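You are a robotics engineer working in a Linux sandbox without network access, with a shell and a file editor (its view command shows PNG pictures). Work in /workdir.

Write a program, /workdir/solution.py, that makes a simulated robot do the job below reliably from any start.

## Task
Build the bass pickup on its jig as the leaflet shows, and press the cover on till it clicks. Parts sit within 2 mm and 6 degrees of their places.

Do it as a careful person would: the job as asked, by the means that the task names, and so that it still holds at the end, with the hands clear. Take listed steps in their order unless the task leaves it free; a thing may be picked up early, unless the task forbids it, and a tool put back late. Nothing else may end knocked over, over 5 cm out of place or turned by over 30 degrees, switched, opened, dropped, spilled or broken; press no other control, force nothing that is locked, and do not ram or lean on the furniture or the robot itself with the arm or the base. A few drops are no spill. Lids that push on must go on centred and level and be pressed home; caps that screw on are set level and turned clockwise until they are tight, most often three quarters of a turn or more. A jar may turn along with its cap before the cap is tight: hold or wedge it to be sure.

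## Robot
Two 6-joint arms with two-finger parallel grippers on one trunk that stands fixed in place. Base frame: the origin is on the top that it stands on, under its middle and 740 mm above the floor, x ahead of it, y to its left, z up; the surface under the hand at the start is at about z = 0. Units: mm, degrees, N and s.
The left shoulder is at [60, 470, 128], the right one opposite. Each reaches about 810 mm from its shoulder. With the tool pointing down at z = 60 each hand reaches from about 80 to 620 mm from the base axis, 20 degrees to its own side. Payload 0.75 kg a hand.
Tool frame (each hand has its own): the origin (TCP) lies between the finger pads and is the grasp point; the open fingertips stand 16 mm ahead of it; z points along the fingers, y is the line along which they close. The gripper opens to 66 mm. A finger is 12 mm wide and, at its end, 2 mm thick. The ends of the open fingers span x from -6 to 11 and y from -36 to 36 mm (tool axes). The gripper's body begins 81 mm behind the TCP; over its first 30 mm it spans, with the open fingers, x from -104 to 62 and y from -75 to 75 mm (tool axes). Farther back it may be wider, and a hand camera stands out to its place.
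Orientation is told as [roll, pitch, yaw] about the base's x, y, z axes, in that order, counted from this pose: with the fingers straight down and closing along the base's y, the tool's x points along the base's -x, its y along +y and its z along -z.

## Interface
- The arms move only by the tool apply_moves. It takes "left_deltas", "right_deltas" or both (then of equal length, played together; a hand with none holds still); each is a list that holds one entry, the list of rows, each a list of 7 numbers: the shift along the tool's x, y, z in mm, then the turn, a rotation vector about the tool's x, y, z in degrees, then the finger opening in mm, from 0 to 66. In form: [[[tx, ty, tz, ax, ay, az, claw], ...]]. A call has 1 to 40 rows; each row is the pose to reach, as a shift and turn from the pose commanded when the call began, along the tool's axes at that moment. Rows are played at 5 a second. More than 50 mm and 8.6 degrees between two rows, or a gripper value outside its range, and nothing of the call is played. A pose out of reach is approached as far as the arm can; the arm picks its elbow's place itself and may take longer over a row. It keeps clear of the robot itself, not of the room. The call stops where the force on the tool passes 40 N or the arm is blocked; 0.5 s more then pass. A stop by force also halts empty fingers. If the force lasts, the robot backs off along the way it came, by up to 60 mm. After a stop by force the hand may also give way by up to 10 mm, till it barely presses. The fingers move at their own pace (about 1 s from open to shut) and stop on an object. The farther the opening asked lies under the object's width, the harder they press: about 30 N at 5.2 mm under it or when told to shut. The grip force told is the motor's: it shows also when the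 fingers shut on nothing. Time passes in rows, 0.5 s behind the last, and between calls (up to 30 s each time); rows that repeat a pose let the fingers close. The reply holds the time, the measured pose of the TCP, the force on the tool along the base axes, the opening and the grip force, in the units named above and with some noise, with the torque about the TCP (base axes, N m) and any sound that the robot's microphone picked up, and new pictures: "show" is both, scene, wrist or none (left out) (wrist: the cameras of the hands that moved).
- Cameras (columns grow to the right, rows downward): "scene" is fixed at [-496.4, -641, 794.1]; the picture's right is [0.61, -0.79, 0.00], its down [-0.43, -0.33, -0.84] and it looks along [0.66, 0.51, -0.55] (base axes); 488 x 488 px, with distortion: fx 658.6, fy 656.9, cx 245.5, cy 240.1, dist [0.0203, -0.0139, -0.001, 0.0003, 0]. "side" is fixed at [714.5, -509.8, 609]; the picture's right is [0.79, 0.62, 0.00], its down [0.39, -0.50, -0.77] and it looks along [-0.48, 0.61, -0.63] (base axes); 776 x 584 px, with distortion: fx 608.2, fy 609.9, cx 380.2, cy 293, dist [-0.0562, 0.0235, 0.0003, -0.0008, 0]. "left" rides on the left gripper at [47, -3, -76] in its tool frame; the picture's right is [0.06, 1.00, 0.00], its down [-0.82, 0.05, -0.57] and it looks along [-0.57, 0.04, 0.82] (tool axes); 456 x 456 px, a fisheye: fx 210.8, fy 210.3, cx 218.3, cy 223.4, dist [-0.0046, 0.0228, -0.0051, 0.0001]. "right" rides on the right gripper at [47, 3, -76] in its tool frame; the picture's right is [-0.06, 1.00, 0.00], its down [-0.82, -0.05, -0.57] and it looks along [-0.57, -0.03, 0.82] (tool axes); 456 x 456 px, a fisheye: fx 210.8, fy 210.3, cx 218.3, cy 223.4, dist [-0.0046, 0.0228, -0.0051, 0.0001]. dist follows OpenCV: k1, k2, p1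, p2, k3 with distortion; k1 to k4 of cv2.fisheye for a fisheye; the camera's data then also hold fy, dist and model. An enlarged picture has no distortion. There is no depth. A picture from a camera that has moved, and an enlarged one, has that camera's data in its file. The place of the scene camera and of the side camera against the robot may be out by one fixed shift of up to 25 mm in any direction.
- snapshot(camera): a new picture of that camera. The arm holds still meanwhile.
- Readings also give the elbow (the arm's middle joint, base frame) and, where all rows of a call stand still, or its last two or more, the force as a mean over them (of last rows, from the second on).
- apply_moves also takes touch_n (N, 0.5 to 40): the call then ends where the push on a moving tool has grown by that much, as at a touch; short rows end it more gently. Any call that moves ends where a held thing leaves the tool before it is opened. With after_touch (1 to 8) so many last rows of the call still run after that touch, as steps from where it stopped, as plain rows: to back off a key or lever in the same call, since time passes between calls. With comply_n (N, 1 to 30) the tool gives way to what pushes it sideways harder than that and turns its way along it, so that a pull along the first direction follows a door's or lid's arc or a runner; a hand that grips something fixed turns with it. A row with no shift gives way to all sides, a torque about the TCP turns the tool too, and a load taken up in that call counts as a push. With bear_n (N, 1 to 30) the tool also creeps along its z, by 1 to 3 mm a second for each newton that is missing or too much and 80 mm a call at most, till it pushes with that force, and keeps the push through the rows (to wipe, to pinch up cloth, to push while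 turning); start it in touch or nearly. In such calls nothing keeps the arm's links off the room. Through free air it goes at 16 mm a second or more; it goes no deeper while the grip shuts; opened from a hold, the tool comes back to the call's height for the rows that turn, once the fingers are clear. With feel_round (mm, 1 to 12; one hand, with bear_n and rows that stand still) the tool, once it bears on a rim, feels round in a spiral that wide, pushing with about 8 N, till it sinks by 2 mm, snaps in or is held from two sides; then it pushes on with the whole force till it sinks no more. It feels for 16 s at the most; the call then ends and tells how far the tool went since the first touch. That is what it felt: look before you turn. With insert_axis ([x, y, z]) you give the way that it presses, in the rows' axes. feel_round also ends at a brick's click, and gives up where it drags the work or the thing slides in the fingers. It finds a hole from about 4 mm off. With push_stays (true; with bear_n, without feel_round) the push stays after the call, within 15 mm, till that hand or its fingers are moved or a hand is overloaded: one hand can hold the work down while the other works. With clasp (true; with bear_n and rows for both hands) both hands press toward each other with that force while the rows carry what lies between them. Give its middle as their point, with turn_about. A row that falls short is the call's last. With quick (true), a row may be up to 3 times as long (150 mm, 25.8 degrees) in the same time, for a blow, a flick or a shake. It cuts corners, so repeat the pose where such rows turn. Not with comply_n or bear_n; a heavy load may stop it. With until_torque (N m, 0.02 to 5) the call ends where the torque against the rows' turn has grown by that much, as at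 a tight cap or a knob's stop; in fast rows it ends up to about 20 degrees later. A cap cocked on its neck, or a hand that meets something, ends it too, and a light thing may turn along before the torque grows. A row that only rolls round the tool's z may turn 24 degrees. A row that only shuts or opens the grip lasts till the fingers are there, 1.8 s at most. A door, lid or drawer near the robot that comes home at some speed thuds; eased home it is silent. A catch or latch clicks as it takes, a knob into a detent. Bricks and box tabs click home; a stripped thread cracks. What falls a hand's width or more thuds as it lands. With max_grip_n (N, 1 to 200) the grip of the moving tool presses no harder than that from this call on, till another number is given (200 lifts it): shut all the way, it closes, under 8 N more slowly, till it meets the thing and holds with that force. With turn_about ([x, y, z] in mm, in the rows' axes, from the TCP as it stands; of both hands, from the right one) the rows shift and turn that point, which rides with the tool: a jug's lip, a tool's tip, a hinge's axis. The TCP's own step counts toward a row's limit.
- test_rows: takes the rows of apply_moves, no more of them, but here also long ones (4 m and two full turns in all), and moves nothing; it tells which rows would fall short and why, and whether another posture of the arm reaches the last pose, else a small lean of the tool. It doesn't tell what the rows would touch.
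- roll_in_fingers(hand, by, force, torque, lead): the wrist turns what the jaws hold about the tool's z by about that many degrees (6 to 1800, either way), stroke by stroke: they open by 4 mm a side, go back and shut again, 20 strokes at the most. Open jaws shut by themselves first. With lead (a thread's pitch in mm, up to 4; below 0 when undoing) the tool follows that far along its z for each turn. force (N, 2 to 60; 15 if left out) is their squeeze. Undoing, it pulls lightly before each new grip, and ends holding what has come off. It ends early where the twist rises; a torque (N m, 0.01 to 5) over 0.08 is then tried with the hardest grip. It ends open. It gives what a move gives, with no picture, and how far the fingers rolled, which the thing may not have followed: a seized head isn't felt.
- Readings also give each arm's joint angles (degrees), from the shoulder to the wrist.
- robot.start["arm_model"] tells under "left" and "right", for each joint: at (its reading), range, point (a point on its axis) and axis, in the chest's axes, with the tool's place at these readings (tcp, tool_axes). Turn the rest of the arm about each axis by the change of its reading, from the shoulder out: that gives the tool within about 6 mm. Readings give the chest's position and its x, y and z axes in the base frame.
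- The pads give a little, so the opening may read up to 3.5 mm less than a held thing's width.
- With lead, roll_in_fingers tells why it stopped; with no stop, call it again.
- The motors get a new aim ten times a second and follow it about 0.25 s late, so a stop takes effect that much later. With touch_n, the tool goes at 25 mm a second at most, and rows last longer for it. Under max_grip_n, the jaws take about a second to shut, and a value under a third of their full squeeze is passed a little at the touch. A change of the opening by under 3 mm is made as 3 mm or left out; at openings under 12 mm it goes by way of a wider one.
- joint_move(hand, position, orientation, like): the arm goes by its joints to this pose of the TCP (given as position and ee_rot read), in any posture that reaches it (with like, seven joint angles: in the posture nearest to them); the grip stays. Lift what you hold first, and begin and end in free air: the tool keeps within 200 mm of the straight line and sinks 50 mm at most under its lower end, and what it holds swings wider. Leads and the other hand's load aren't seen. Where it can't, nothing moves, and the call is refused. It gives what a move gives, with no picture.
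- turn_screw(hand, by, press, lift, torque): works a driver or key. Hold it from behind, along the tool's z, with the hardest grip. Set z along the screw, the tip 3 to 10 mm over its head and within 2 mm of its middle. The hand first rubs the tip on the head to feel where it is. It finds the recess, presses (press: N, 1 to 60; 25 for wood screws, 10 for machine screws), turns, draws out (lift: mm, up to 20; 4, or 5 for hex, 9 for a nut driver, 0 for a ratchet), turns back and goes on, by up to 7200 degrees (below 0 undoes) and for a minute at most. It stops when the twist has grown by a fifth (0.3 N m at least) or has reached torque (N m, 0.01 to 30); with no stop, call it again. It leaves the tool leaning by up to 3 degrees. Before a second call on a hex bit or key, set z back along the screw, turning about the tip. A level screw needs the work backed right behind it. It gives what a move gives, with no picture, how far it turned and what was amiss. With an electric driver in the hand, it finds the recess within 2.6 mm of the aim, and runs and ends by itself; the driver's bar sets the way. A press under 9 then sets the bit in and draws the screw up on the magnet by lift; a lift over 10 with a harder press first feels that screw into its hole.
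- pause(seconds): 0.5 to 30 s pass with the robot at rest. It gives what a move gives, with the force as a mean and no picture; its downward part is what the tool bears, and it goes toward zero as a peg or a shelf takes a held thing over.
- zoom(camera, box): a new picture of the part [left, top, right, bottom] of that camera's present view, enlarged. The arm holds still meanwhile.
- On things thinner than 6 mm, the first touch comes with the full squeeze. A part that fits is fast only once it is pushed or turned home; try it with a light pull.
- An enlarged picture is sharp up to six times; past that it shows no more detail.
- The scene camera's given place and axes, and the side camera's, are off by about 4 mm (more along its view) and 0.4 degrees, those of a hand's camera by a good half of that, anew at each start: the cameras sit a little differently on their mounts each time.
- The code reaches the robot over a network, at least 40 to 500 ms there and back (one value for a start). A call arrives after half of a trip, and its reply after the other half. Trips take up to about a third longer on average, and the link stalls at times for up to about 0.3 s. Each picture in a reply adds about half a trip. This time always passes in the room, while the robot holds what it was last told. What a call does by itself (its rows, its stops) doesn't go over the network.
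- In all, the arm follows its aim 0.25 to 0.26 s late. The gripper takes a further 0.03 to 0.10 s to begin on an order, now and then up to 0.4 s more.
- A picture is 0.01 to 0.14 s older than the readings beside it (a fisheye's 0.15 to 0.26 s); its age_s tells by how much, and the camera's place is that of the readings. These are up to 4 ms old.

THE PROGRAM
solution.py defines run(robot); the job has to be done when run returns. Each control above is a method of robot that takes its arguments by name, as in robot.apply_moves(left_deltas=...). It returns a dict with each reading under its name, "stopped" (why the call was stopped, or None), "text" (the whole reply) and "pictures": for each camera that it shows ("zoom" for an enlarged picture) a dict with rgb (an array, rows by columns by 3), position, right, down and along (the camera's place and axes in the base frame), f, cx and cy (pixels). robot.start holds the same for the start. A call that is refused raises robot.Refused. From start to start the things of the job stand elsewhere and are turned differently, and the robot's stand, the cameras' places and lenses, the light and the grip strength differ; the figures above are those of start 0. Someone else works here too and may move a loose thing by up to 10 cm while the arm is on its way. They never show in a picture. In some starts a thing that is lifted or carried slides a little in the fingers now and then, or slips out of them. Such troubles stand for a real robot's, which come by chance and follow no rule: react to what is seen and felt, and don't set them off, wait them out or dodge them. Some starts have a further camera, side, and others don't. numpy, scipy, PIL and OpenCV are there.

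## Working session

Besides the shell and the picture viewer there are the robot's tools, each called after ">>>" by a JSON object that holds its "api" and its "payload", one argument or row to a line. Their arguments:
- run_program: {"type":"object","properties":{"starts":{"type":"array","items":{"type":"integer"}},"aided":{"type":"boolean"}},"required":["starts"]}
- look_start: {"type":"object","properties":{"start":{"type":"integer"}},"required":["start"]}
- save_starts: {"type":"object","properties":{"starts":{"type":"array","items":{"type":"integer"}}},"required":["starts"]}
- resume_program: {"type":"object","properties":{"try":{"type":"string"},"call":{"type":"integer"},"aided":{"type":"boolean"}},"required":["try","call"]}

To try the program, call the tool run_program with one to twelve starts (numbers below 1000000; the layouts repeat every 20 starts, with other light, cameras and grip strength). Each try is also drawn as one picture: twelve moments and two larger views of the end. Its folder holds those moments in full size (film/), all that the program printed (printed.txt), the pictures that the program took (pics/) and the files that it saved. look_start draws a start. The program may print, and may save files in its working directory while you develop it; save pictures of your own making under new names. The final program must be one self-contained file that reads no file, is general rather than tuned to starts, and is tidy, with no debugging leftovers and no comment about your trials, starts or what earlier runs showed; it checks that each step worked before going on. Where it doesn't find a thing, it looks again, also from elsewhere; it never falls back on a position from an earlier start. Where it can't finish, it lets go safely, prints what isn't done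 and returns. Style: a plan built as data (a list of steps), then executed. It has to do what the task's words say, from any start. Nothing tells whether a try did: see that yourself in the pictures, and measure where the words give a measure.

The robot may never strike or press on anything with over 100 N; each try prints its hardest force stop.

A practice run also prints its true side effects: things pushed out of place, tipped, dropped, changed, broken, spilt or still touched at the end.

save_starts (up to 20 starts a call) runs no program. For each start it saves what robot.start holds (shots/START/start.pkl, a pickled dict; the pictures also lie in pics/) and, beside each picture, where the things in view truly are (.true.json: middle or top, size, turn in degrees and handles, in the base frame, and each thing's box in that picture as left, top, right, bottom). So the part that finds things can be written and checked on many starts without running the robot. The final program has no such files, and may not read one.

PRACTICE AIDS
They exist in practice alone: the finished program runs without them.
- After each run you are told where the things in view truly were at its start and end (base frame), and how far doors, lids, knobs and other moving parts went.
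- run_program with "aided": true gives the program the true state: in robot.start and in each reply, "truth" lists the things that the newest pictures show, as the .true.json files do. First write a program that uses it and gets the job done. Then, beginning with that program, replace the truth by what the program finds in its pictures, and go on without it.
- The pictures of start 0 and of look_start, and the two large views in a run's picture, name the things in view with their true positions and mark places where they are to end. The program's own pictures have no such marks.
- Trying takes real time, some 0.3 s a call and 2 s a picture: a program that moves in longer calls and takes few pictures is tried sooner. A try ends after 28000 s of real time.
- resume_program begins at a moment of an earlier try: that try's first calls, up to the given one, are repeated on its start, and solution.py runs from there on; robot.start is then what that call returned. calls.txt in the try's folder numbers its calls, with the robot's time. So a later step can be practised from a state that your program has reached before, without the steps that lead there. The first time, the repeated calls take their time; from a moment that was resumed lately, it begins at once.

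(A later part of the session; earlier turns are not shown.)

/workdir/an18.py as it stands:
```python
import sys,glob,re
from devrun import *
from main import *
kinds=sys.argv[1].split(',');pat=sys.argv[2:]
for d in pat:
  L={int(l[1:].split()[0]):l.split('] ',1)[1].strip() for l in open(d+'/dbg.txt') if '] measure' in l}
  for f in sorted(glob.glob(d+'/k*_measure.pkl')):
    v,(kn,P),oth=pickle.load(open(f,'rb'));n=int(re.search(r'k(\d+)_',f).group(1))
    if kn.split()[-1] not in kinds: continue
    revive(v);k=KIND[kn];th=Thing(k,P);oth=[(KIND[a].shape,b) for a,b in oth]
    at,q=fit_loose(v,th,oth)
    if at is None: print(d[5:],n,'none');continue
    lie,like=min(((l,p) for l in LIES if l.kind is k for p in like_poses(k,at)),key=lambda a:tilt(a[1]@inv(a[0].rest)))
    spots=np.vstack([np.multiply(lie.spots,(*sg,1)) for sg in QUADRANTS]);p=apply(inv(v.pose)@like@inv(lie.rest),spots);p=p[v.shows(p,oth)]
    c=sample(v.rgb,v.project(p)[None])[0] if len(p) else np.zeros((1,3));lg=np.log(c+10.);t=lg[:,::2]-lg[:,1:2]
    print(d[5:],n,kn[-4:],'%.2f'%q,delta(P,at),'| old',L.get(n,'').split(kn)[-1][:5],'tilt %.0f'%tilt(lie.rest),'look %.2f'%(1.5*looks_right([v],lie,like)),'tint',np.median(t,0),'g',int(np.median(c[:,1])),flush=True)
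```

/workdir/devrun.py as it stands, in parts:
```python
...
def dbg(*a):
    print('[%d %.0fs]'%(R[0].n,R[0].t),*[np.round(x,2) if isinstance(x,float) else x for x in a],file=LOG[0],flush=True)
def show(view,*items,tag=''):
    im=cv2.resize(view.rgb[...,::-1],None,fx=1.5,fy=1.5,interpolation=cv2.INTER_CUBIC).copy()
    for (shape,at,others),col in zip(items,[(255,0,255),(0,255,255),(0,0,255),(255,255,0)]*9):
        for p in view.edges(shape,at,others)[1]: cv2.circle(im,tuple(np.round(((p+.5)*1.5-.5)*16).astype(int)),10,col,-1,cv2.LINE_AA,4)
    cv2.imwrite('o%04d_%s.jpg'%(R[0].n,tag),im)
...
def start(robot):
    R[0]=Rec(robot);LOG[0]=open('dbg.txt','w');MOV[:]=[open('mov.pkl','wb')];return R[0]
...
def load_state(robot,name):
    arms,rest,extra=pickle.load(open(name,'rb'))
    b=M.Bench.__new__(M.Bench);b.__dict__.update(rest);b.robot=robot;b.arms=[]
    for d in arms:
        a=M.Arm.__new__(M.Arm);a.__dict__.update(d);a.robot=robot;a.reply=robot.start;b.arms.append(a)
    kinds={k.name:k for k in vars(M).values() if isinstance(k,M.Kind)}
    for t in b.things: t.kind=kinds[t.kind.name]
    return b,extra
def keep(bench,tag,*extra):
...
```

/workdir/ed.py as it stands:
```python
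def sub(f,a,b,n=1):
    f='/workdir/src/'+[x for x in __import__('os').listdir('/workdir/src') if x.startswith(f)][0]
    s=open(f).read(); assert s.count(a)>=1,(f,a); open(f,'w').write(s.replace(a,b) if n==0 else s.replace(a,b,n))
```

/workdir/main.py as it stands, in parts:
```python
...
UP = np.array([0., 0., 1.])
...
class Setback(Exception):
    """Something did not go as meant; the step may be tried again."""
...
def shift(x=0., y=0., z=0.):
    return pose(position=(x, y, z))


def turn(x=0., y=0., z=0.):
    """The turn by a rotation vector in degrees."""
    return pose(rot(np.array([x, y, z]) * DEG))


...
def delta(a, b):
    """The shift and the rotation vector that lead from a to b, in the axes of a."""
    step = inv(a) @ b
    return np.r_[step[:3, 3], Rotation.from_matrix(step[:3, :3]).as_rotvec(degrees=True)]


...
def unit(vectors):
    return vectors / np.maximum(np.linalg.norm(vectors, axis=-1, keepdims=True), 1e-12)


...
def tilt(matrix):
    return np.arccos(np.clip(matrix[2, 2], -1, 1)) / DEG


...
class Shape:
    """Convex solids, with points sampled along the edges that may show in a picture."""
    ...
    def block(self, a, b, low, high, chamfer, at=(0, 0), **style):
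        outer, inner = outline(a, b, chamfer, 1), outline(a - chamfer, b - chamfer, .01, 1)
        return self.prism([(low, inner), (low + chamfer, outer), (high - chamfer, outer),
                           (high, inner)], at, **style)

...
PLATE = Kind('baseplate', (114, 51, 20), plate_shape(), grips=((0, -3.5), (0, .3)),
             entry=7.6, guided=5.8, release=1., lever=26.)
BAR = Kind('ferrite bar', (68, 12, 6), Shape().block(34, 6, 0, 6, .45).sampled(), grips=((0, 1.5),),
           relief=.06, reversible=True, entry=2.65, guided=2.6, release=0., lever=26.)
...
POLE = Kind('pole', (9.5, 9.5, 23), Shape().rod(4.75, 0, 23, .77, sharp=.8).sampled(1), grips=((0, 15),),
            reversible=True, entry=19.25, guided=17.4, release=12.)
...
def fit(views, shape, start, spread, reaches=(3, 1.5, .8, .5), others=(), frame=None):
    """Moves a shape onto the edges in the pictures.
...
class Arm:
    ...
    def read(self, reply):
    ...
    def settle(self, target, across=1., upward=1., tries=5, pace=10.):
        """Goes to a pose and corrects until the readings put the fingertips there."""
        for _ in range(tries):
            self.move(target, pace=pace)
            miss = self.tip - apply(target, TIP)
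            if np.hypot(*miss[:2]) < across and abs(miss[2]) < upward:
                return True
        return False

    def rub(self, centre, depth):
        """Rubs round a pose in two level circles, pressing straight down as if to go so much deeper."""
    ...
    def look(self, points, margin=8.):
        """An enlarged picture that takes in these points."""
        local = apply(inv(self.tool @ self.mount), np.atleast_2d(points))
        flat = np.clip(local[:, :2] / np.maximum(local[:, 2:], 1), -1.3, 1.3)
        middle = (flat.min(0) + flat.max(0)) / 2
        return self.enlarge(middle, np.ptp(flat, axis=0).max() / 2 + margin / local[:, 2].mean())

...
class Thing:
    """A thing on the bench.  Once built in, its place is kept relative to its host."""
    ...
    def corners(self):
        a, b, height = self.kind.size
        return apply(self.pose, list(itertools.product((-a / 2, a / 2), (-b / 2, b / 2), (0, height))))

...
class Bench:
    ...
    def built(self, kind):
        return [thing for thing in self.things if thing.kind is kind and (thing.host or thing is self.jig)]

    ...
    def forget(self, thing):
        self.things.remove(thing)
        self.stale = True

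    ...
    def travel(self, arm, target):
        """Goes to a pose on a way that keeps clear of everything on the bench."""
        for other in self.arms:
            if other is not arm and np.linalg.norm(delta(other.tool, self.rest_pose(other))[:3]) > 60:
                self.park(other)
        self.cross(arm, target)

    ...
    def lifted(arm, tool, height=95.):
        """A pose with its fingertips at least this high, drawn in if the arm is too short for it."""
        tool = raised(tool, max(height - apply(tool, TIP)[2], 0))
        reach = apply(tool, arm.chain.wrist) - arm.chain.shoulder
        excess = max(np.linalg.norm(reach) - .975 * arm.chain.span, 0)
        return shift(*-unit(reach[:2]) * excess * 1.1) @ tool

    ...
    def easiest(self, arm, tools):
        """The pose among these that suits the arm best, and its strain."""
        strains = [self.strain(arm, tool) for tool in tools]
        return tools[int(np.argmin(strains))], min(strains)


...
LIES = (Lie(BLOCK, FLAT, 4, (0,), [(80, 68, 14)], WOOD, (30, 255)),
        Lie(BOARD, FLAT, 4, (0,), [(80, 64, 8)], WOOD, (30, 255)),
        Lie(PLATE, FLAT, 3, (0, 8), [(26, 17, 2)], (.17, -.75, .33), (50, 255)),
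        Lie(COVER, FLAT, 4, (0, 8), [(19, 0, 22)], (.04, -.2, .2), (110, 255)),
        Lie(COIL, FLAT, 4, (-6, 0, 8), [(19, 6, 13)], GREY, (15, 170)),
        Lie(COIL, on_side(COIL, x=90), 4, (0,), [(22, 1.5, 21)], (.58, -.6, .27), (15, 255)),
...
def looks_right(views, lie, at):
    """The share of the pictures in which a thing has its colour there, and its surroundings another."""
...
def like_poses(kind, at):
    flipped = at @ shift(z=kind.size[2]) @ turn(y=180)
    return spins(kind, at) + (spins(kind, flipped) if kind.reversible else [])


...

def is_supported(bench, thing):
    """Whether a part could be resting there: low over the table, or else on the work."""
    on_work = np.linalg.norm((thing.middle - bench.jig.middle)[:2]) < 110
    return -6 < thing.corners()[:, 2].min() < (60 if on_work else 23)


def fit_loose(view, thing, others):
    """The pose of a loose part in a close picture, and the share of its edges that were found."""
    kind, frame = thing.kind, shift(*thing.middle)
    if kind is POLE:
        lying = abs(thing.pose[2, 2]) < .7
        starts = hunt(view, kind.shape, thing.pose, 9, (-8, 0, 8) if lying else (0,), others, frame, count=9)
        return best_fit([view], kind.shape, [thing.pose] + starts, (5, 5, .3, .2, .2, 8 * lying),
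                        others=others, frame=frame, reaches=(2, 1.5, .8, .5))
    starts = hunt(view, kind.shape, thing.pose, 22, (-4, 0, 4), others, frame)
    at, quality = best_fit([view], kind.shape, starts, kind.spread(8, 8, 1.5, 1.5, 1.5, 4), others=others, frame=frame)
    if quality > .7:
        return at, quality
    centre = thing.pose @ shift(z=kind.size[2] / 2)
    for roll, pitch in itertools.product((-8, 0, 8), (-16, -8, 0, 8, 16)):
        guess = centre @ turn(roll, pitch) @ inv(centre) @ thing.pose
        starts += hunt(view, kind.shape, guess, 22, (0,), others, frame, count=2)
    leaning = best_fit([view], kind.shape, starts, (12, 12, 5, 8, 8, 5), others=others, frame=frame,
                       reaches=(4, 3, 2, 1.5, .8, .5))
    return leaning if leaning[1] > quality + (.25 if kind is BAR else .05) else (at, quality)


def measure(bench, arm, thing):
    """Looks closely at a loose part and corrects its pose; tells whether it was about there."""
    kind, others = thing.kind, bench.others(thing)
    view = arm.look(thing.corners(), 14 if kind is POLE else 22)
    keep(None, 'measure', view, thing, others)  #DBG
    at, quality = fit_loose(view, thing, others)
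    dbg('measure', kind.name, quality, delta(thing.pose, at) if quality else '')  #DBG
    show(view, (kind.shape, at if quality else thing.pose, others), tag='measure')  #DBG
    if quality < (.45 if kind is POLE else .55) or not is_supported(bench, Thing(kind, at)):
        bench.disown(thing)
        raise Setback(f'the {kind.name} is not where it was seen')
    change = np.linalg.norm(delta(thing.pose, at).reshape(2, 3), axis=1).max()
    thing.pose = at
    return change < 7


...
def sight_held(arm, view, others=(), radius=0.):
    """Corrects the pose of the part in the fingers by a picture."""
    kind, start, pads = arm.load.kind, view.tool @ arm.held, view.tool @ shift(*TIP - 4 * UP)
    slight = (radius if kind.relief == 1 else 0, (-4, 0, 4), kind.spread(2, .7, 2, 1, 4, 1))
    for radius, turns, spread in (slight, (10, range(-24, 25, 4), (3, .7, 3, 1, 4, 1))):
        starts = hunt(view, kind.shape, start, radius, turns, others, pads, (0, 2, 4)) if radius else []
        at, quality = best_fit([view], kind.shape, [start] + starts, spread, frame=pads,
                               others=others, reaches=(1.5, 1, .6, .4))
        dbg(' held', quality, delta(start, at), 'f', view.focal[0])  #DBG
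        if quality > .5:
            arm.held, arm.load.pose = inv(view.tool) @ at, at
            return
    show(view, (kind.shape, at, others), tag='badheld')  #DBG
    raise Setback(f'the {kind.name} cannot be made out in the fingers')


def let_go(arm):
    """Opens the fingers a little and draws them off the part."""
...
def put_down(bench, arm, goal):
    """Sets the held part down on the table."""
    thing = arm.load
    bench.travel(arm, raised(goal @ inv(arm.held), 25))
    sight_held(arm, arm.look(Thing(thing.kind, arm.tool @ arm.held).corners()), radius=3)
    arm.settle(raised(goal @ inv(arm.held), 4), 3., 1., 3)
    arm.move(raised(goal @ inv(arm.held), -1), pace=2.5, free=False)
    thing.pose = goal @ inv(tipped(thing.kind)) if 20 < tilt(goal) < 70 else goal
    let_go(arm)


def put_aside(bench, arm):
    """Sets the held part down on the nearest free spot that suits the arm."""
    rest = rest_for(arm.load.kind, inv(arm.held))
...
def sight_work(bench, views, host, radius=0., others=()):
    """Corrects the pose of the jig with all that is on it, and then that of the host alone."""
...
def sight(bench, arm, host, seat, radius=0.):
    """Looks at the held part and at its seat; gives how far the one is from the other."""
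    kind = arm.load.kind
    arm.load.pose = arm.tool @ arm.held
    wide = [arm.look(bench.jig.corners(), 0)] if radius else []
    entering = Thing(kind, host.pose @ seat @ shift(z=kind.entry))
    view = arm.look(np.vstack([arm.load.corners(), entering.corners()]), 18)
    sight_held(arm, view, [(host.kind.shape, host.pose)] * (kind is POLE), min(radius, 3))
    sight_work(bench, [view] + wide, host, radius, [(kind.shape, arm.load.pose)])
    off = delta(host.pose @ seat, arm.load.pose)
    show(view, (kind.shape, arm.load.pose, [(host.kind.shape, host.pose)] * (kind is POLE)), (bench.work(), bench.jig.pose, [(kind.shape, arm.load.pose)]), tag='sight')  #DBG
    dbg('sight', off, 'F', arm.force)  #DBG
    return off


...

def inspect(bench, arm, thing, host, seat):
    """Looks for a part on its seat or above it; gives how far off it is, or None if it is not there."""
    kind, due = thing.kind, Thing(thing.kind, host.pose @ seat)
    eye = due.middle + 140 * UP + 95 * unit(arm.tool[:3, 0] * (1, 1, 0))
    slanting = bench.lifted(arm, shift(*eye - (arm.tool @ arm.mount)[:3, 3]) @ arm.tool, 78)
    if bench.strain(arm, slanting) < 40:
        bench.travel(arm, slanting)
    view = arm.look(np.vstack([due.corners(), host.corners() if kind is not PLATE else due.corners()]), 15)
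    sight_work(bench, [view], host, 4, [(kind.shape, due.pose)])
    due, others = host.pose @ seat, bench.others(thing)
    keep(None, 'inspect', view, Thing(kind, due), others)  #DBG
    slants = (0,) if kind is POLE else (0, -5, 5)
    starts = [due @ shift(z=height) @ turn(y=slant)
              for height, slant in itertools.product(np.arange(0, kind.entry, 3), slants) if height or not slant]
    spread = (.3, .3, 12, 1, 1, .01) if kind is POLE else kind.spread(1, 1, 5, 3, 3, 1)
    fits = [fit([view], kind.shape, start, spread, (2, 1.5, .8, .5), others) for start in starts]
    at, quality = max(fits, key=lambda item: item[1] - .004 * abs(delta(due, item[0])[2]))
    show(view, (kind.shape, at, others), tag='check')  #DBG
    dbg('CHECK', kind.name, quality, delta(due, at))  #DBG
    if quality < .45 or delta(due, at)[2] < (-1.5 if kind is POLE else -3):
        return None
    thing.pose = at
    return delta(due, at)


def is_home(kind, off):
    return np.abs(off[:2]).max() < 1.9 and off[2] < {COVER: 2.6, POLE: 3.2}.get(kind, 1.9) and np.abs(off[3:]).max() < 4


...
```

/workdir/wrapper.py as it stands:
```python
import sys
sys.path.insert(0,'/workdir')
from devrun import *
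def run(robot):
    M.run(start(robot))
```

```bash
cd /workdir && python - <<'E'
from ed import sub
sub('b_',"Shape().block(34, 6, 0, 6, .45)","Shape().block(34, 5.9, 0, 6, .45)")
sub('j_',"quality + (.25 if kind is BAR else .05)","quality + (.3 if kind is BAR else .05)")
s=open('src/j_taking.py').read()
a=s.index('def is_supported');b=s.index('def fit_loose')
s=s[:a]+'''def is_plausible(bench, view, thing):
    """Whether a fitted part rests on something and, if it is a pole, is as grey as steel."""
    on_work = np.linalg.norm((thing.middle - bench.jig.middle)[:2]) < 110
    if not -6 < thing.corners()[:, 2].min() < (60 if on_work else 23):
        return False
    if thing.kind is not POLE:
        return True
    lie, at = min(itertools.product(LIES[-2:], like_poses(POLE, thing.pose)),
                  key=lambda pair: tilt(pair[1] @ inv(pair[0].rest)))
    return looks_right([view], replace(lie, tint=(0, 0, .28), shade=(0, 255)), at) > .1


'''+s[b:]
s=s.replace("if quality < (.45 if kind is POLE else .55) or not is_supported(bench, Thing(kind, at)):",
 "if quality < (.45 if kind in (POLE, BAR) else .58) or not is_plausible(bench, view, Thing(kind, at)):")
s=s.replace('''    """Corrects the pose of the part in the fingers by a picture."""''','''    """Corrects the pose of the part in the fingers by a picture; tells whether it was made out."""''')
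s=s.replace('''            return
    show(view, (kind.shape, at, others), tag='badheld')  #DBG
    raise Setback(f'the {kind.name} cannot be made out in the fingers')
''','''            return True
    show(view, (kind.shape, at, others), tag='badheld')  #DBG
    return False
''')
s=s.replace('''    sight_held(arm, arm.look(Thing(thing.kind, arm.tool @ arm.held).corners()), radius=3)
''','''    seen = sight_held(arm, arm.look(Thing(thing.kind, arm.tool @ arm.held).corners()), radius=3)
''')
s=s.replace('''else goal
    let_go(arm)
''','''else goal
    let_go(arm)
    if not seen:
        bench.forget(thing)
        raise Setback(f'the {thing.kind.name} was put down unseen')
''')
open('src/j_taking.py','w').write(s)
sub('k_','''    sight_held(arm, view, [(host.kind.shape, host.pose)] * (kind is POLE), min(radius, 3))
''','''    if not sight_held(arm, view, [(host.kind.shape, host.pose)] * (kind is POLE), min(radius, 3)):
        raise Setback(f'the {kind.name} cannot be made out in the fingers')
''')
s=open('src/k_seating.py').read()
a=s.index('def inspect');b=s.index('def is_home')
s=s[:a]+'''def slanting_view(bench, arm, kind, host, seat, swings):
    """A picture of a seat from aslant, taken with the hand swung round it by the easiest of these angles."""
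    due = Thing(kind, host.pose @ seat)
    eye = due.middle + 140 * UP + 95 * unit(arm.tool[:3, 0] * (1, 1, 0))
    tool = shift(*eye - (arm.tool @ arm.mount)[:3, 3] - due.middle) @ arm.tool
    tools = [bench.lifted(arm, shift(*due.middle) @ turn(z=swing) @ tool, 78) for swing in swings]
    tool, strain = bench.easiest(arm, tools)
    if strain < 40:
        bench.travel(arm, tool)
    view = arm.look(np.vstack([due.corners(), host.corners() if kind is not PLATE else due.corners()]), 15)
    sight_work(bench, [view], host, 4, [(kind.shape, due.pose)])
    return view


def inspect(bench, arm, thing, host, seat):
    """Looks for a part on its seat or above it; gives how far off it is, or None if it is not there."""
    kind = thing.kind
    views = [slanting_view(bench, arm, kind, host, seat, [0])]
    if kind is BAR:  # its height shows only from two sides
        before = bench.jig.pose
        views.append(slanting_view(bench, arm, kind, host, seat, [80, -80, 55, -55]))
        views[0].pose = bench.jig.pose @ inv(before) @ views[0].pose
    due, others = host.pose @ seat, bench.others(thing)
    keep(None, 'inspect', views, Thing(kind, due), others)  #DBG
    slants = (0,) if kind is POLE else (0, -5, 5)
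    starts = [due @ shift(z=height) @ turn(y=slant)
              for height, slant in itertools.product(np.arange(0, kind.entry + 1, 3), slants) if height or not slant]
    spread = (.3, .3, 12, 1, 1, .01) if kind is POLE else (1, 1, 5, 3, 3, 1)
    fits = [fit(views, kind.shape, start, spread, (2, 1.5, .8, .5), others) for start in starts]
    at, quality = max(fits, key=lambda item: item[1] - .004 * abs(delta(due, item[0])[2]))
    for k, view in enumerate(views): show(view, (kind.shape, at, others), tag='check%d' % k)  #DBG
    dbg('CHECK', kind.name, quality, delta(due, at))  #DBG
    if quality < .45 or delta(due, at)[2] < (-1.5 if kind is POLE else -3):
        return None
    thing.pose = at
    return delta(due, at)


'''+s[b:]
open('src/k_seating.py','w').write(s)
E
python build.py; ls runs/021_start48/s01* runs/021_start29/s02*; cat > solution.py <<'E'
import sys
sys.path.insert(0,'/workdir')
from devrun import *
from main import *
def run(robot):
    r=start(robot)
    jig=robot.start['left_position']
    b,_=load_state(r,'/workdir/runs/021_start48/s0154_step.pkl' if jig[1]<0 or True and open('/workdir/which').read().strip()=='48' else '/workdir/runs/021_start29/s0221_step.pkl')
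    bar=b.built(BAR)[0];host,seat=bar.host,bar.seat;bar.pose;p=bar.pose;bar.host=None;bar.place=p
    for i in range(2): print(inspect(b,b.arms[0],bar,host,seat))
E
echo 48 > which
```

```text
runs/021_start29/s0200_take.pkl
runs/021_start29/s0221_step.pkl
runs/021_start29/s0224_take.pkl
runs/021_start29/s0246_step.pkl
runs/021_start29/s0248_take.pkl
runs/021_start29/s0269_step.pkl
runs/021_start29/s0272_take.pkl
runs/021_start29/s0296_step.pkl
runs/021_start29/s0299_take.pkl
runs/021_start48/s0111_survey.pkl
runs/021_start48/s0114_take.pkl
runs/021_start48/s0133_step.pkl
runs/021_start48/s0135_take.pkl
runs/021_start48/s0154_step.pkl
```

>>> {"api": "resume_program", "payload": {
  "try": "021_start48",
  "call": 154
}}

```text
start 48: the program ran to its end; ended at 329 s after 8 calls; force stops 0; side effects: none; picture: runs/022_start48/film.png
truly, at the start (base frame, mm): pickup jig middle [295.0, -14.0, 17.0], turned 110.0 degrees; brass baseplate middle [215.0, 190.0, 26.0], turned -90.0 degrees; ferrite bar middle [275.0, 190.0, 19.0], turned -90.0 degrees; copper coil middle [329.0, -193.0, 21.0], turned -118.0 degrees; copper coil middle [364.0, -298.0, 18.0], turned -134.0 degrees; steel pole middle [150.0, -133.0, 12.0], turned 12.0 degrees; steel pole middle [248.0, -132.0, 12.0], turned -81.0 degrees; steel pole middle [389.0, -152.0, 12.0], turned -9.0 degrees; steel pole middle [185.0, -117.0, 5.0], turned 18.0 degrees; steel pole middle [242.0, -161.0, 18.0], turned -90.0 degrees; steel pole middle [242.0, -197.0, 18.0], turned -90.0 degrees; steel pole middle [235.0, -312.0, 5.0], turned 179.0 degrees; steel pole middle [284.0, -302.0, 12.0], turned 96.0 degrees; pickup cover middle [351.0, 149.0, 19.0], turned 84.0 degrees;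 pole block middle [270.0, -215.0, 7.0], turned -90.0 degrees; shell board middle [270.0, 190.0, 8.0], turned -90.0 degrees
truly, at the end (base frame, mm): pickup jig middle [295.0, -14.0, 17.0], turned 110.0 degrees; brass baseplate middle [295.0, -14.0, 36.0], turned -69.0 degrees; ferrite bar middle [294.0, -11.0, 34.0], turned 110.0 degrees; copper coil middle [329.0, -193.0, 21.0], turned -118.0 degrees; copper coil middle [364.0, -298.0, 18.0], turned -134.0 degrees; steel pole middle [150.0, -133.0, 12.0], turned 12.0 degrees; steel pole middle [248.0, -132.0, 12.0], turned -81.0 degrees; steel pole middle [389.0, -152.0, 12.0], turned -9.0 degrees; steel pole middle [185.0, -117.0, 5.0], turned 18.0 degrees; steel pole middle [242.0, -161.0, 18.0], turned -90.0 degrees; steel pole middle [242.0, -197.0, 18.0], turned -90.0 degrees; steel pole middle [235.0, -312.0, 5.0], turned 179.0 degrees; steel pole middle [284.0, -302.0, 12.0], turned 96.0 degrees; pickup cover middle [351.0, 149.0, 19.0], turned 84.0 degrees; shell board middle [270.0, 190.0, 8.0], turned -90.0 degrees; pickup leaflet middle [509.0, 48.0, 133.0], turned -90.0 degrees
[-0.83 -0.26  2.44  1.72 -4.41 -0.51]
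[ 0.54 -0.37  2.72 -1.23 -5.13 -0.4 ]
```

```bash
cd /workdir && cp wrapper.py solution.py
```

```text
(no output)
```

>>> {"api": "run_program", "payload": {
  "starts": [48,19,17,21,24,27,35,38]
}}

```text
start 48: the program ran to its end; ended at 1141 s after 576 calls; force stops 0; side effects: none; picture: runs/023_start48/film.png
truly, at the start (base frame, mm): pickup jig middle [295.0, -14.0, 17.0], turned 110.0 degrees; brass baseplate middle [215.0, 190.0, 26.0], turned -90.0 degrees; ferrite bar middle [275.0, 190.0, 19.0], turned -90.0 degrees; copper coil middle [329.0, -193.0, 21.0], turned -118.0 degrees; copper coil middle [364.0, -298.0, 18.0], turned -134.0 degrees; steel pole middle [150.0, -133.0, 12.0], turned 12.0 degrees; steel pole middle [248.0, -132.0, 12.0], turned -81.0 degrees; steel pole middle [389.0, -152.0, 12.0], turned -9.0 degrees; steel pole middle [185.0, -117.0, 5.0], turned 18.0 degrees; steel pole middle [242.0, -161.0, 18.0], turned -90.0 degrees; steel pole middle [242.0, -197.0, 18.0], turned -90.0 degrees; steel pole middle [235.0, -312.0, 5.0], turned 179.0 degrees; steel pole middle [284.0, -302.0, 12.0], turned 96.0 degrees; pickup cover middle [351.0, 149.0, 19.0], turned 84.0 degrees; pole block middle [270.0, -215.0, 7.0], turned -90.0 degrees; shell board middle [270.0, 190.0, 8.0], turned -90.0 degrees
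truly, at the end (base frame, mm): pickup jig middle [295.0, -15.0, 17.0], turned 110.0 degrees; brass baseplate middle [295.0, -15.0, 36.0], turned -70.0 degrees; ferrite bar middle [295.0, -15.0, 31.0], turned 110.0 degrees; copper coil middle [284.0, -19.0, 41.0], turned -70.0 degrees; copper coil middle [305.0, -11.0, 41.0], turned 110.0 degrees; steel pole middle [309.0, -20.0, 40.0], turned 157.0 degrees; steel pole middle [294.0, -46.0, 40.0], turned -53.0 degrees; steel pole middle [275.0, 8.0, 40.0], turned 91.0 degrees; steel pole middle [287.0, -28.0, 40.0], turned -22.0 degrees; steel pole middle [281.0, -10.0, 40.0], turned 21.0 degrees; steel pole middle [315.0, -38.0, 40.0], turned 21.0 degrees; steel pole middle [295.0, 15.0, 40.0], turned -174.0 degrees; steel pole middle [302.0, -2.0, 40.0], turned -145.0 degrees; pickup cover middle [295.0, -15.0, 39.0], turned -69.0 degrees; pole block middle [270.0, -216.0, 7.0], turned -90.0 degrees; shell board middle [270.0, 190.0, 8.0], turned -90.0 degrees
coil 1 on its pins: the coil is not where it was seen
pole 4 in coil 2: the fingers did not get the pole
The pickup is built and its cover has clicked home.

start 19: the program ran to its end; ended at 1195 s after 534 calls; force stops 0; side effects: none; picture: runs/023_start19/film.png
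truly, at the start (base frame, mm): pickup jig middle [220.0, 40.0, 17.0], turned -90.0 degrees; brass baseplate middle [165.0, 238.0, 26.0], turned -93.0 degrees; ferrite bar middle [225.0, 234.0, 19.0], turned -93.0 degrees; copper coil middle [253.0, -139.0, 21.0], turned -70.0 degrees; copper coil middle [303.0, -165.0, 21.0], turned -90.0 degrees; steel pole middle [94.0, -220.0, 12.0], turned -92.0 degrees; steel pole middle [339.0, -215.0, 12.0], turned -95.0 degrees; steel pole middle [104.0, -80.0, 12.0], turned 146.0 degrees; steel pole middle [99.0, -250.0, 12.0], turned 98.0 degrees; steel pole middle [192.0, -111.0, 18.0], turned -90.0 degrees; steel pole middle [237.0, -261.0, 5.0], turned -170.0 degrees; steel pole middle [192.0, -183.0, 18.0], turned -90.0 degrees; steel pole middle [192.0, -219.0, 18.0], turned -90.0 degrees; pickup cover middle [293.0, 230.0, 19.0], turned -93.0 degrees; pickup leaflet middle [451.0, 99.0, 133.0], turned -91.0 degrees; pole block middle [220.0, -165.0, 7.0], turned -90.0 degrees
truly, at the end (base frame, mm): pickup jig middle [220.0, 40.0, 17.0], turned -90.0 degrees; brass baseplate middle [220.0, 40.0, 36.0], turned 90.0 degrees; ferrite bar middle [220.0, 40.0, 31.0], turned 90.0 degrees; copper coil middle [209.0, 40.0, 41.0], turned -90.0 degrees; copper coil middle [232.0, 40.0, 41.0], turned -90.0 degrees; steel pole middle [231.0, 31.0, 40.0], turned 139.0 degrees; steel pole middle [231.0, 11.0, 40.0], turned 105.0 degrees; steel pole middle [208.0, 30.0, 40.0], turned 49.0 degrees; steel pole middle [232.0, 68.0, 40.0], turned -105.0 degrees; steel pole middle [209.0, 11.0, 40.0], turned -1.0 degrees; steel pole middle [232.0, 49.0, 40.0], turned -67.0 degrees; steel pole middle [209.0, 50.0, 40.0], turned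 1.0 degrees; steel pole middle [208.0, 68.0, 40.0], turned -20.0 degrees; pickup cover middle [220.0, 40.0, 39.0], turned 90.0 degrees; shell board middle [220.0, 234.0, 8.0], turned -93.0 degrees; pole block middle [220.0, -166.0, 7.0], turned -90.0 degrees
coil 2 on its pins: the coil is not where it was seen
The pickup is built and its cover has clicked home.

start 17: the program ran to its end; ended at 953 s after 451 calls; force stops 0; side effects: none; picture: runs/023_start17/film.png
truly, at the start (base frame, mm): pickup jig middle [348.0, 23.0, 17.0], turned -33.0 degrees; brass baseplate middle [266.0, 231.0, 26.0], turned -81.0 degrees; ferrite bar middle [325.0, 241.0, 19.0], turned -81.0 degrees; copper coil middle [322.0, -158.0, 21.0], turned -92.0 degrees; copper coil middle [403.0, -137.0, 21.0], turned -21.0 degrees; steel pole middle [198.0, -85.0, 12.0], turned -40.0 degrees; steel pole middle [193.0, -198.0, 12.0], turned -72.0 degrees; steel pole middle [247.0, -256.0, 12.0], turned 33.0 degrees; steel pole middle [205.0, -239.0, 12.0], turned 130.0 degrees; steel pole middle [292.0, -111.0, 18.0], turned -90.0 degrees; steel pole middle [309.0, -251.0, 12.0], turned 156.0 degrees; steel pole middle [292.0, -183.0, 18.0], turned -90.0 degrees; steel pole middle [337.0, -247.0, 12.0], turned 39.0 degrees; pickup cover middle [413.0, 274.0, 19.0], turned -92.0 degrees; shell board middle [320.0, 240.0, 8.0], turned -81.0 degrees; pole block middle [320.0, -165.0, 7.0], turned -90.0 degrees
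truly, at the end (base frame, mm): pickup jig middle [348.0, 23.0, 17.0], turned -33.0 degrees; brass baseplate middle [348.0, 23.0, 36.0], turned -33.0 degrees; ferrite bar middle [349.0, 22.0, 31.0], turned 147.0 degrees; copper coil middle [355.0, 32.0, 41.0], turned -33.0 degrees; copper coil middle [342.0, 13.0, 41.0], turned 147.0 degrees; steel pole middle [350.0, 8.0, 40.0], turned -50.0 degrees; steel pole middle [318.0, 28.0, 40.0], turned -50.0 degrees; steel pole middle [346.0, 37.0, 40.0], turned 99.0 degrees; steel pole middle [331.0, 48.0, 40.0], turned 167.0 degrees; steel pole middle [366.0, -3.0, 40.0], turned -31.0 degrees; steel pole middle [362.0, 27.0, 40.0], turned 134.0 degrees; steel pole middle [334.0, 18.0, 40.0], turned -63.0 degrees; steel pole middle [378.0, 16.0, 40.0], turned 13.0 degrees; pickup cover middle [348.0, 23.0, 39.0], turned 147.0 degrees; shell board middle [320.0, 240.0, 8.0], turned -81.0 degrees; pole block middle [320.0, -166.0, 7.0], turned -90.0 degrees
The pickup is built and its cover has clicked home.

start 21: the program ran to its end; ended at 914 s after 483 calls; force stops 0; side effects: none; picture: runs/023_start21/film.png
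truly, at the start (base frame, mm): pickup jig middle [302.0, 42.0, 17.0], turned -82.0 degrees; brass baseplate middle [267.0, 238.0, 26.0], turned -89.0 degrees; ferrite bar middle [327.0, 239.0, 19.0], turned -89.0 degrees; copper coil middle [292.0, -104.0, 21.0], turned 29.0 degrees; copper coil middle [417.0, -111.0, 21.0], turned 85.0 degrees; steel pole middle [379.0, -77.0, 12.0], turned 17.0 degrees; steel pole middle [438.0, -255.0, 12.0], turned 14.0 degrees; steel pole middle [209.0, -82.0, 12.0], turned -80.0 degrees; steel pole middle [250.0, -219.0, 18.0], turned -90.0 degrees; steel pole middle [376.0, -249.0, 12.0], turned 120.0 degrees; steel pole middle [343.0, -250.0, 12.0], turned -50.0 degrees; steel pole middle [292.0, -183.0, 18.0], turned -90.0 degrees; steel pole middle [292.0, -219.0, 18.0], turned -90.0 degrees; pickup cover middle [395.0, 239.0, 19.0], turned -89.0 degrees; pole block middle [320.0, -165.0, 7.0], turned -90.0 degrees; pickup leaflet middle [563.0, 40.0, 133.0], turned -95.0 degrees
truly, at the end (base frame, mm): pickup jig middle [302.0, 42.0, 17.0], turned -82.0 degrees; brass baseplate middle [302.0, 42.0, 36.0], turned 98.0 degrees; ferrite bar middle [302.0, 42.0, 31.0], turned 98.0 degrees; copper coil middle [291.0, 40.0, 41.0], turned 99.0 degrees; copper coil middle [313.0, 43.0, 41.0], turned 99.0 degrees; steel pole middle [317.0, 15.0, 40.0], turned 23.0 degrees; steel pole middle [287.0, 68.0, 40.0], turned 84.0 degrees; steel pole middle [315.0, 34.0, 40.0], turned -95.0 degrees; steel pole middle [295.0, 12.0, 40.0], turned 8.0 degrees; steel pole middle [289.0, 49.0, 40.0], turned 113.0 degrees; steel pole middle [292.0, 30.0, 40.0], turned -61.0 degrees; steel pole middle [312.0, 53.0, 40.0], turned -54.0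 degrees; steel pole middle [309.0, 72.0, 40.0], turned -22.0 degrees; pickup cover middle [302.0, 42.0, 39.0], turned 98.0 degrees; shell board middle [322.0, 239.0, 8.0], turned -89.0 degrees; pole block middle [320.0, -167.0, 7.0], turned -90.0 degrees
pole 4 in coil 2: the pole is not where it was seen
The pickup is built and its cover has clicked home.

start 24: the program ran to its end; ended at 964 s after 411 calls; force stops 0; side effects: none; picture: runs/023_start24/film.png
truly, at the start (base frame, mm): pickup jig middle [210.0, 76.0, 17.0], turned 12.0 degrees; brass baseplate middle [215.0, 240.0, 26.0], turned -90.0 degrees; ferrite bar middle [275.0, 240.0, 19.0], turned -90.0 degrees; copper coil middle [321.0, -134.0, 21.0], turned -50.0 degrees; copper coil middle [347.0, -236.0, 21.0], turned -98.0 degrees; steel pole middle [378.0, -77.0, 12.0], turned -20.0 degrees; steel pole middle [385.0, -187.0, 12.0], turned 153.0 degrees; steel pole middle [145.0, -186.0, 12.0], turned 108.0 degrees; steel pole middle [300.0, -73.0, 12.0], turned 160.0 degrees; steel pole middle [242.0, -111.0, 18.0], turned -90.0 degrees; steel pole middle [242.0, -147.0, 18.0], turned -90.0 degrees; steel pole middle [242.0, -183.0, 18.0], turned -90.0 degrees; steel pole middle [237.0, -246.0, 12.0], turned 30.0 degrees; pickup cover middle [346.0, 301.0, 19.0], turned 42.0 degrees; pickup leaflet middle [529.0, 55.0, 133.0], turned -90.0 degrees; shell board middle [270.0, 240.0, 8.0], turned -90.0 degrees
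truly, at the end (base frame, mm): pickup jig middle [210.0, 76.0, 17.0], turned 12.0 degrees; brass baseplate middle [210.0, 76.0, 36.0], turned -168.0 degrees; ferrite bar middle [210.0, 76.0, 31.0], turned -168.0 degrees; copper coil middle [208.0, 87.0, 41.0], turned -168.0 degrees; copper coil middle [212.0, 64.0, 41.0], turned -168.0 degrees; steel pole middle [236.0, 93.0, 40.0], turned 2.0 degrees; steel pole middle [221.0, 67.0, 40.0], turned 18.0 degrees; steel pole middle [203.0, 63.0, 40.0], turned 174.0 degrees; steel pole middle [180.0, 81.0, 40.0], turned -120.0 degrees; steel pole middle [198.0, 85.0, 40.0], turned -19.0 degrees; steel pole middle [217.0, 89.0, 40.0], turned -18.0 degrees; steel pole middle [184.0, 59.0, 40.0], turned -18.0 degrees; steel pole middle [240.0, 71.0, 40.0], turned -18.0 degrees; pickup cover middle [210.0, 76.0, 39.0], turned 12.0 degrees; shell board middle [270.0, 240.0, 8.0], turned -90.0 degrees; pole block middle [270.0, -167.0, 7.0], turned -90.0 degrees
The pickup is built and its cover has clicked home.

start 27: the program ran to its end; ended at 833 s after 442 calls; force stops 0; side effects: none; picture: runs/023_start27/film.png
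truly, at the start (base frame, mm): pickup jig middle [349.0, 45.0, 17.0], turned 33.0 degrees; brass baseplate middle [252.0, 238.0, 26.0], turned -90.0 degrees; ferrite bar middle [312.0, 237.0, 19.0], turned -90.0 degrees; copper coil middle [371.0, -193.0, 21.0], turned 65.0 degrees; copper coil middle [428.0, -209.0, 21.0], turned 88.0 degrees; steel pole middle [250.0, -111.0, 18.0], turned -90.0 degrees; steel pole middle [199.0, -242.0, 12.0], turned -23.0 degrees; steel pole middle [339.0, -83.0, 12.0], turned 75.0 degrees; steel pole middle [362.0, -267.0, 12.0], turned 17.0 degrees; steel pole middle [292.0, -111.0, 18.0], turned -90.0 degrees; steel pole middle [292.0, -147.0, 18.0], turned -90.0 degrees; steel pole middle [292.0, -183.0, 18.0], turned -90.0 degrees; steel pole middle [292.0, -219.0, 18.0], turned -90.0 degrees; pickup cover middle [391.0, 265.0, 19.0], turned 78.0 degrees; pole block middle [320.0, -165.0, 7.0], turned -90.0 degrees; pickup leaflet middle [568.0, 0.0, 133.0], turned -90.0 degrees
truly, at the end (base frame, mm): pickup jig middle [349.0, 45.0, 17.0], turned 33.0 degrees; brass baseplate middle [349.0, 45.0, 36.0], turned -147.0 degrees; ferrite bar middle [350.0, 45.0, 31.0], turned -147.0 degrees; copper coil middle [343.0, 54.0, 41.0], turned 33.0 degrees; copper coil middle [355.0, 35.0, 41.0], turned 33.0 degrees; steel pole middle [350.0, 59.0, 40.0], turned -87.0 degrees; steel pole middle [379.0, 50.0, 40.0], turned -130.0 degrees; steel pole middle [319.0, 39.0, 40.0], turned -162.0 degrees; steel pole middle [363.0, 40.0, 40.0], turned -11.0 degrees; steel pole middle [335.0, 49.0, 40.0], turned -26.0 degrees; steel pole middle [366.0, 69.0, 40.0], turned 154.0 degrees; steel pole middle [331.0, 19.0, 40.0], turned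 -27.0 degrees; steel pole middle [347.0, 30.0, 40.0], turned -28.0 degrees; pickup cover middle [349.0, 45.0, 39.0], turned -147.0 degrees; shell board middle [307.0, 237.0, 8.0], turned -90.0 degrees; pole block middle [319.0, -166.0, 7.0], turned -90.0 degrees
The pickup is built and its cover has clicked home.

start 35: the program ran to its end; ended at 879 s after 423 calls; force stops 0; side effects: none; picture: runs/023_start35/film.png
truly, at the start (base frame, mm): pickup jig middle [263.0, 21.0, 17.0], turned 5.0 degrees; brass baseplate middle [216.0, 212.0, 26.0], turned -72.0 degrees; ferrite bar middle [273.0, 231.0, 19.0], turned -72.0 degrees; copper coil middle [298.0, -165.0, 21.0], turned -90.0 degrees; copper coil middle [334.0, -235.0, 21.0], turned 176.0 degrees; steel pole middle [145.0, -87.0, 12.0], turned -59.0 degrees; steel pole middle [142.0, -170.0, 12.0], turned 130.0 degrees; steel pole middle [245.0, -79.0, 12.0], turned -178.0 degrees; steel pole middle [200.0, -219.0, 18.0], turned -90.0 degrees; steel pole middle [242.0, -111.0, 18.0], turned -90.0 degrees; steel pole middle [242.0, -147.0, 18.0], turned -90.0 degrees; steel pole middle [242.0, -183.0, 18.0], turned -90.0 degrees; steel pole middle [254.0, -248.0, 12.0], turned -162.0 degrees; pickup cover middle [337.0, 253.0, 19.0], turned -72.0 degrees; pickup leaflet middle [516.0, 71.0, 133.0], turned -92.0 degrees; pole block middle [270.0, -165.0, 7.0], turned -90.0 degrees
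truly, at the end (base frame, mm): pickup jig middle [263.0, 21.0, 17.0], turned 5.0 degrees; brass baseplate middle [263.0, 21.0, 36.0], turned 5.0 degrees; ferrite bar middle [263.0, 21.0, 31.0], turned 5.0 degrees; copper coil middle [262.0, 32.0, 41.0], turned 5.0 degrees; copper coil middle [264.0, 9.0, 41.0], turned -175.0 degrees; steel pole middle [272.0, 33.0, 40.0], turned 6.0 degrees; steel pole middle [254.0, 8.0, 40.0], turned -37.0 degrees; steel pole middle [234.0, 30.0, 40.0], turned 129.0 degrees; steel pole middle [274.0, 10.0, 40.0], turned -175.0 degrees; steel pole middle [253.0, 31.0, 40.0], turned -55.0 degrees; steel pole middle [290.0, 34.0, 40.0], turned -26.0 degrees; steel pole middle [236.0, 7.0, 40.0], turned -86.0 degrees; steel pole middle [293.0, 11.0, 40.0], turned 139.0 degrees; pickup cover middle [263.0, 21.0, 39.0], turned -175.0 degrees; shell board middle [268.0, 229.0, 8.0], turned -72.0 degrees; pole block middle [269.0, -166.0, 7.0], turned -90.0 degrees
The pickup is built and its cover has clicked home.

start 38: the program ran to its end; ended at 857 s after 434 calls; force stops 0; side effects: none; picture: runs/023_start38/film.png
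truly, at the start (base frame, mm): pickup jig middle [346.0, 52.0, 17.0], turned -64.0 degrees; brass baseplate middle [265.0, 240.0, 26.0], turned -90.0 degrees; ferrite bar middle [325.0, 240.0, 19.0], turned -90.0 degrees; copper coil middle [348.0, -165.0, 21.0], turned -90.0 degrees; copper coil middle [419.0, -196.0, 21.0], turned -104.0 degrees; steel pole middle [198.0, -120.0, 12.0], turned 6.0 degrees; steel pole middle [383.0, -78.0, 12.0], turned 102.0 degrees; steel pole middle [220.0, -77.0, 12.0], turned -26.0 degrees; steel pole middle [193.0, -197.0, 12.0], turned 59.0 degrees; steel pole middle [292.0, -111.0, 18.0], turned -90.0 degrees; steel pole middle [292.0, -147.0, 18.0], turned -90.0 degrees; steel pole middle [292.0, -183.0, 18.0], turned -90.0 degrees; steel pole middle [292.0, -219.0, 18.0], turned -90.0 degrees; pickup cover middle [408.0, 227.0, 19.0], turned -70.0 degrees; pickup leaflet middle [566.0, 50.0, 133.0], turned -92.0 degrees; pole block middle [320.0, -165.0, 7.0], turned -90.0 degrees
truly, at the end (base frame, mm): pickup jig middle [346.0, 52.0, 17.0], turned -64.0 degrees; brass baseplate middle [346.0, 52.0, 36.0], turned 117.0 degrees; ferrite bar middle [347.0, 51.0, 31.0], turned 117.0 degrees; copper coil middle [336.0, 46.0, 41.0], turned 117.0 degrees; copper coil middle [357.0, 57.0, 41.0], turned -63.0 degrees; steel pole middle [349.0, 21.0, 40.0], turned 74.0 degrees; steel pole middle [369.0, 31.0, 40.0], turned 75.0 degrees; steel pole middle [352.0, 66.0, 40.0], turned -103.0 degrees; steel pole middle [323.0, 71.0, 40.0], turned -80.0 degrees; steel pole middle [361.0, 49.0, 40.0], turned -22.0 degrees; steel pole middle [344.0, 83.0, 40.0], turned 160.0 degrees; steel pole middle [341.0, 38.0, 40.0],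 turned -19.0 degrees; steel pole middle [332.0, 54.0, 40.0], turned -21.0 degrees; pickup cover middle [346.0, 52.0, 39.0], turned 117.0 degrees; shell board middle [320.0, 240.0, 8.0], turned -90.0 degrees; pole block middle [320.0, -167.0, 7.0], turned -90.0 degrees
The pickup is built and its cover has clicked home.
```

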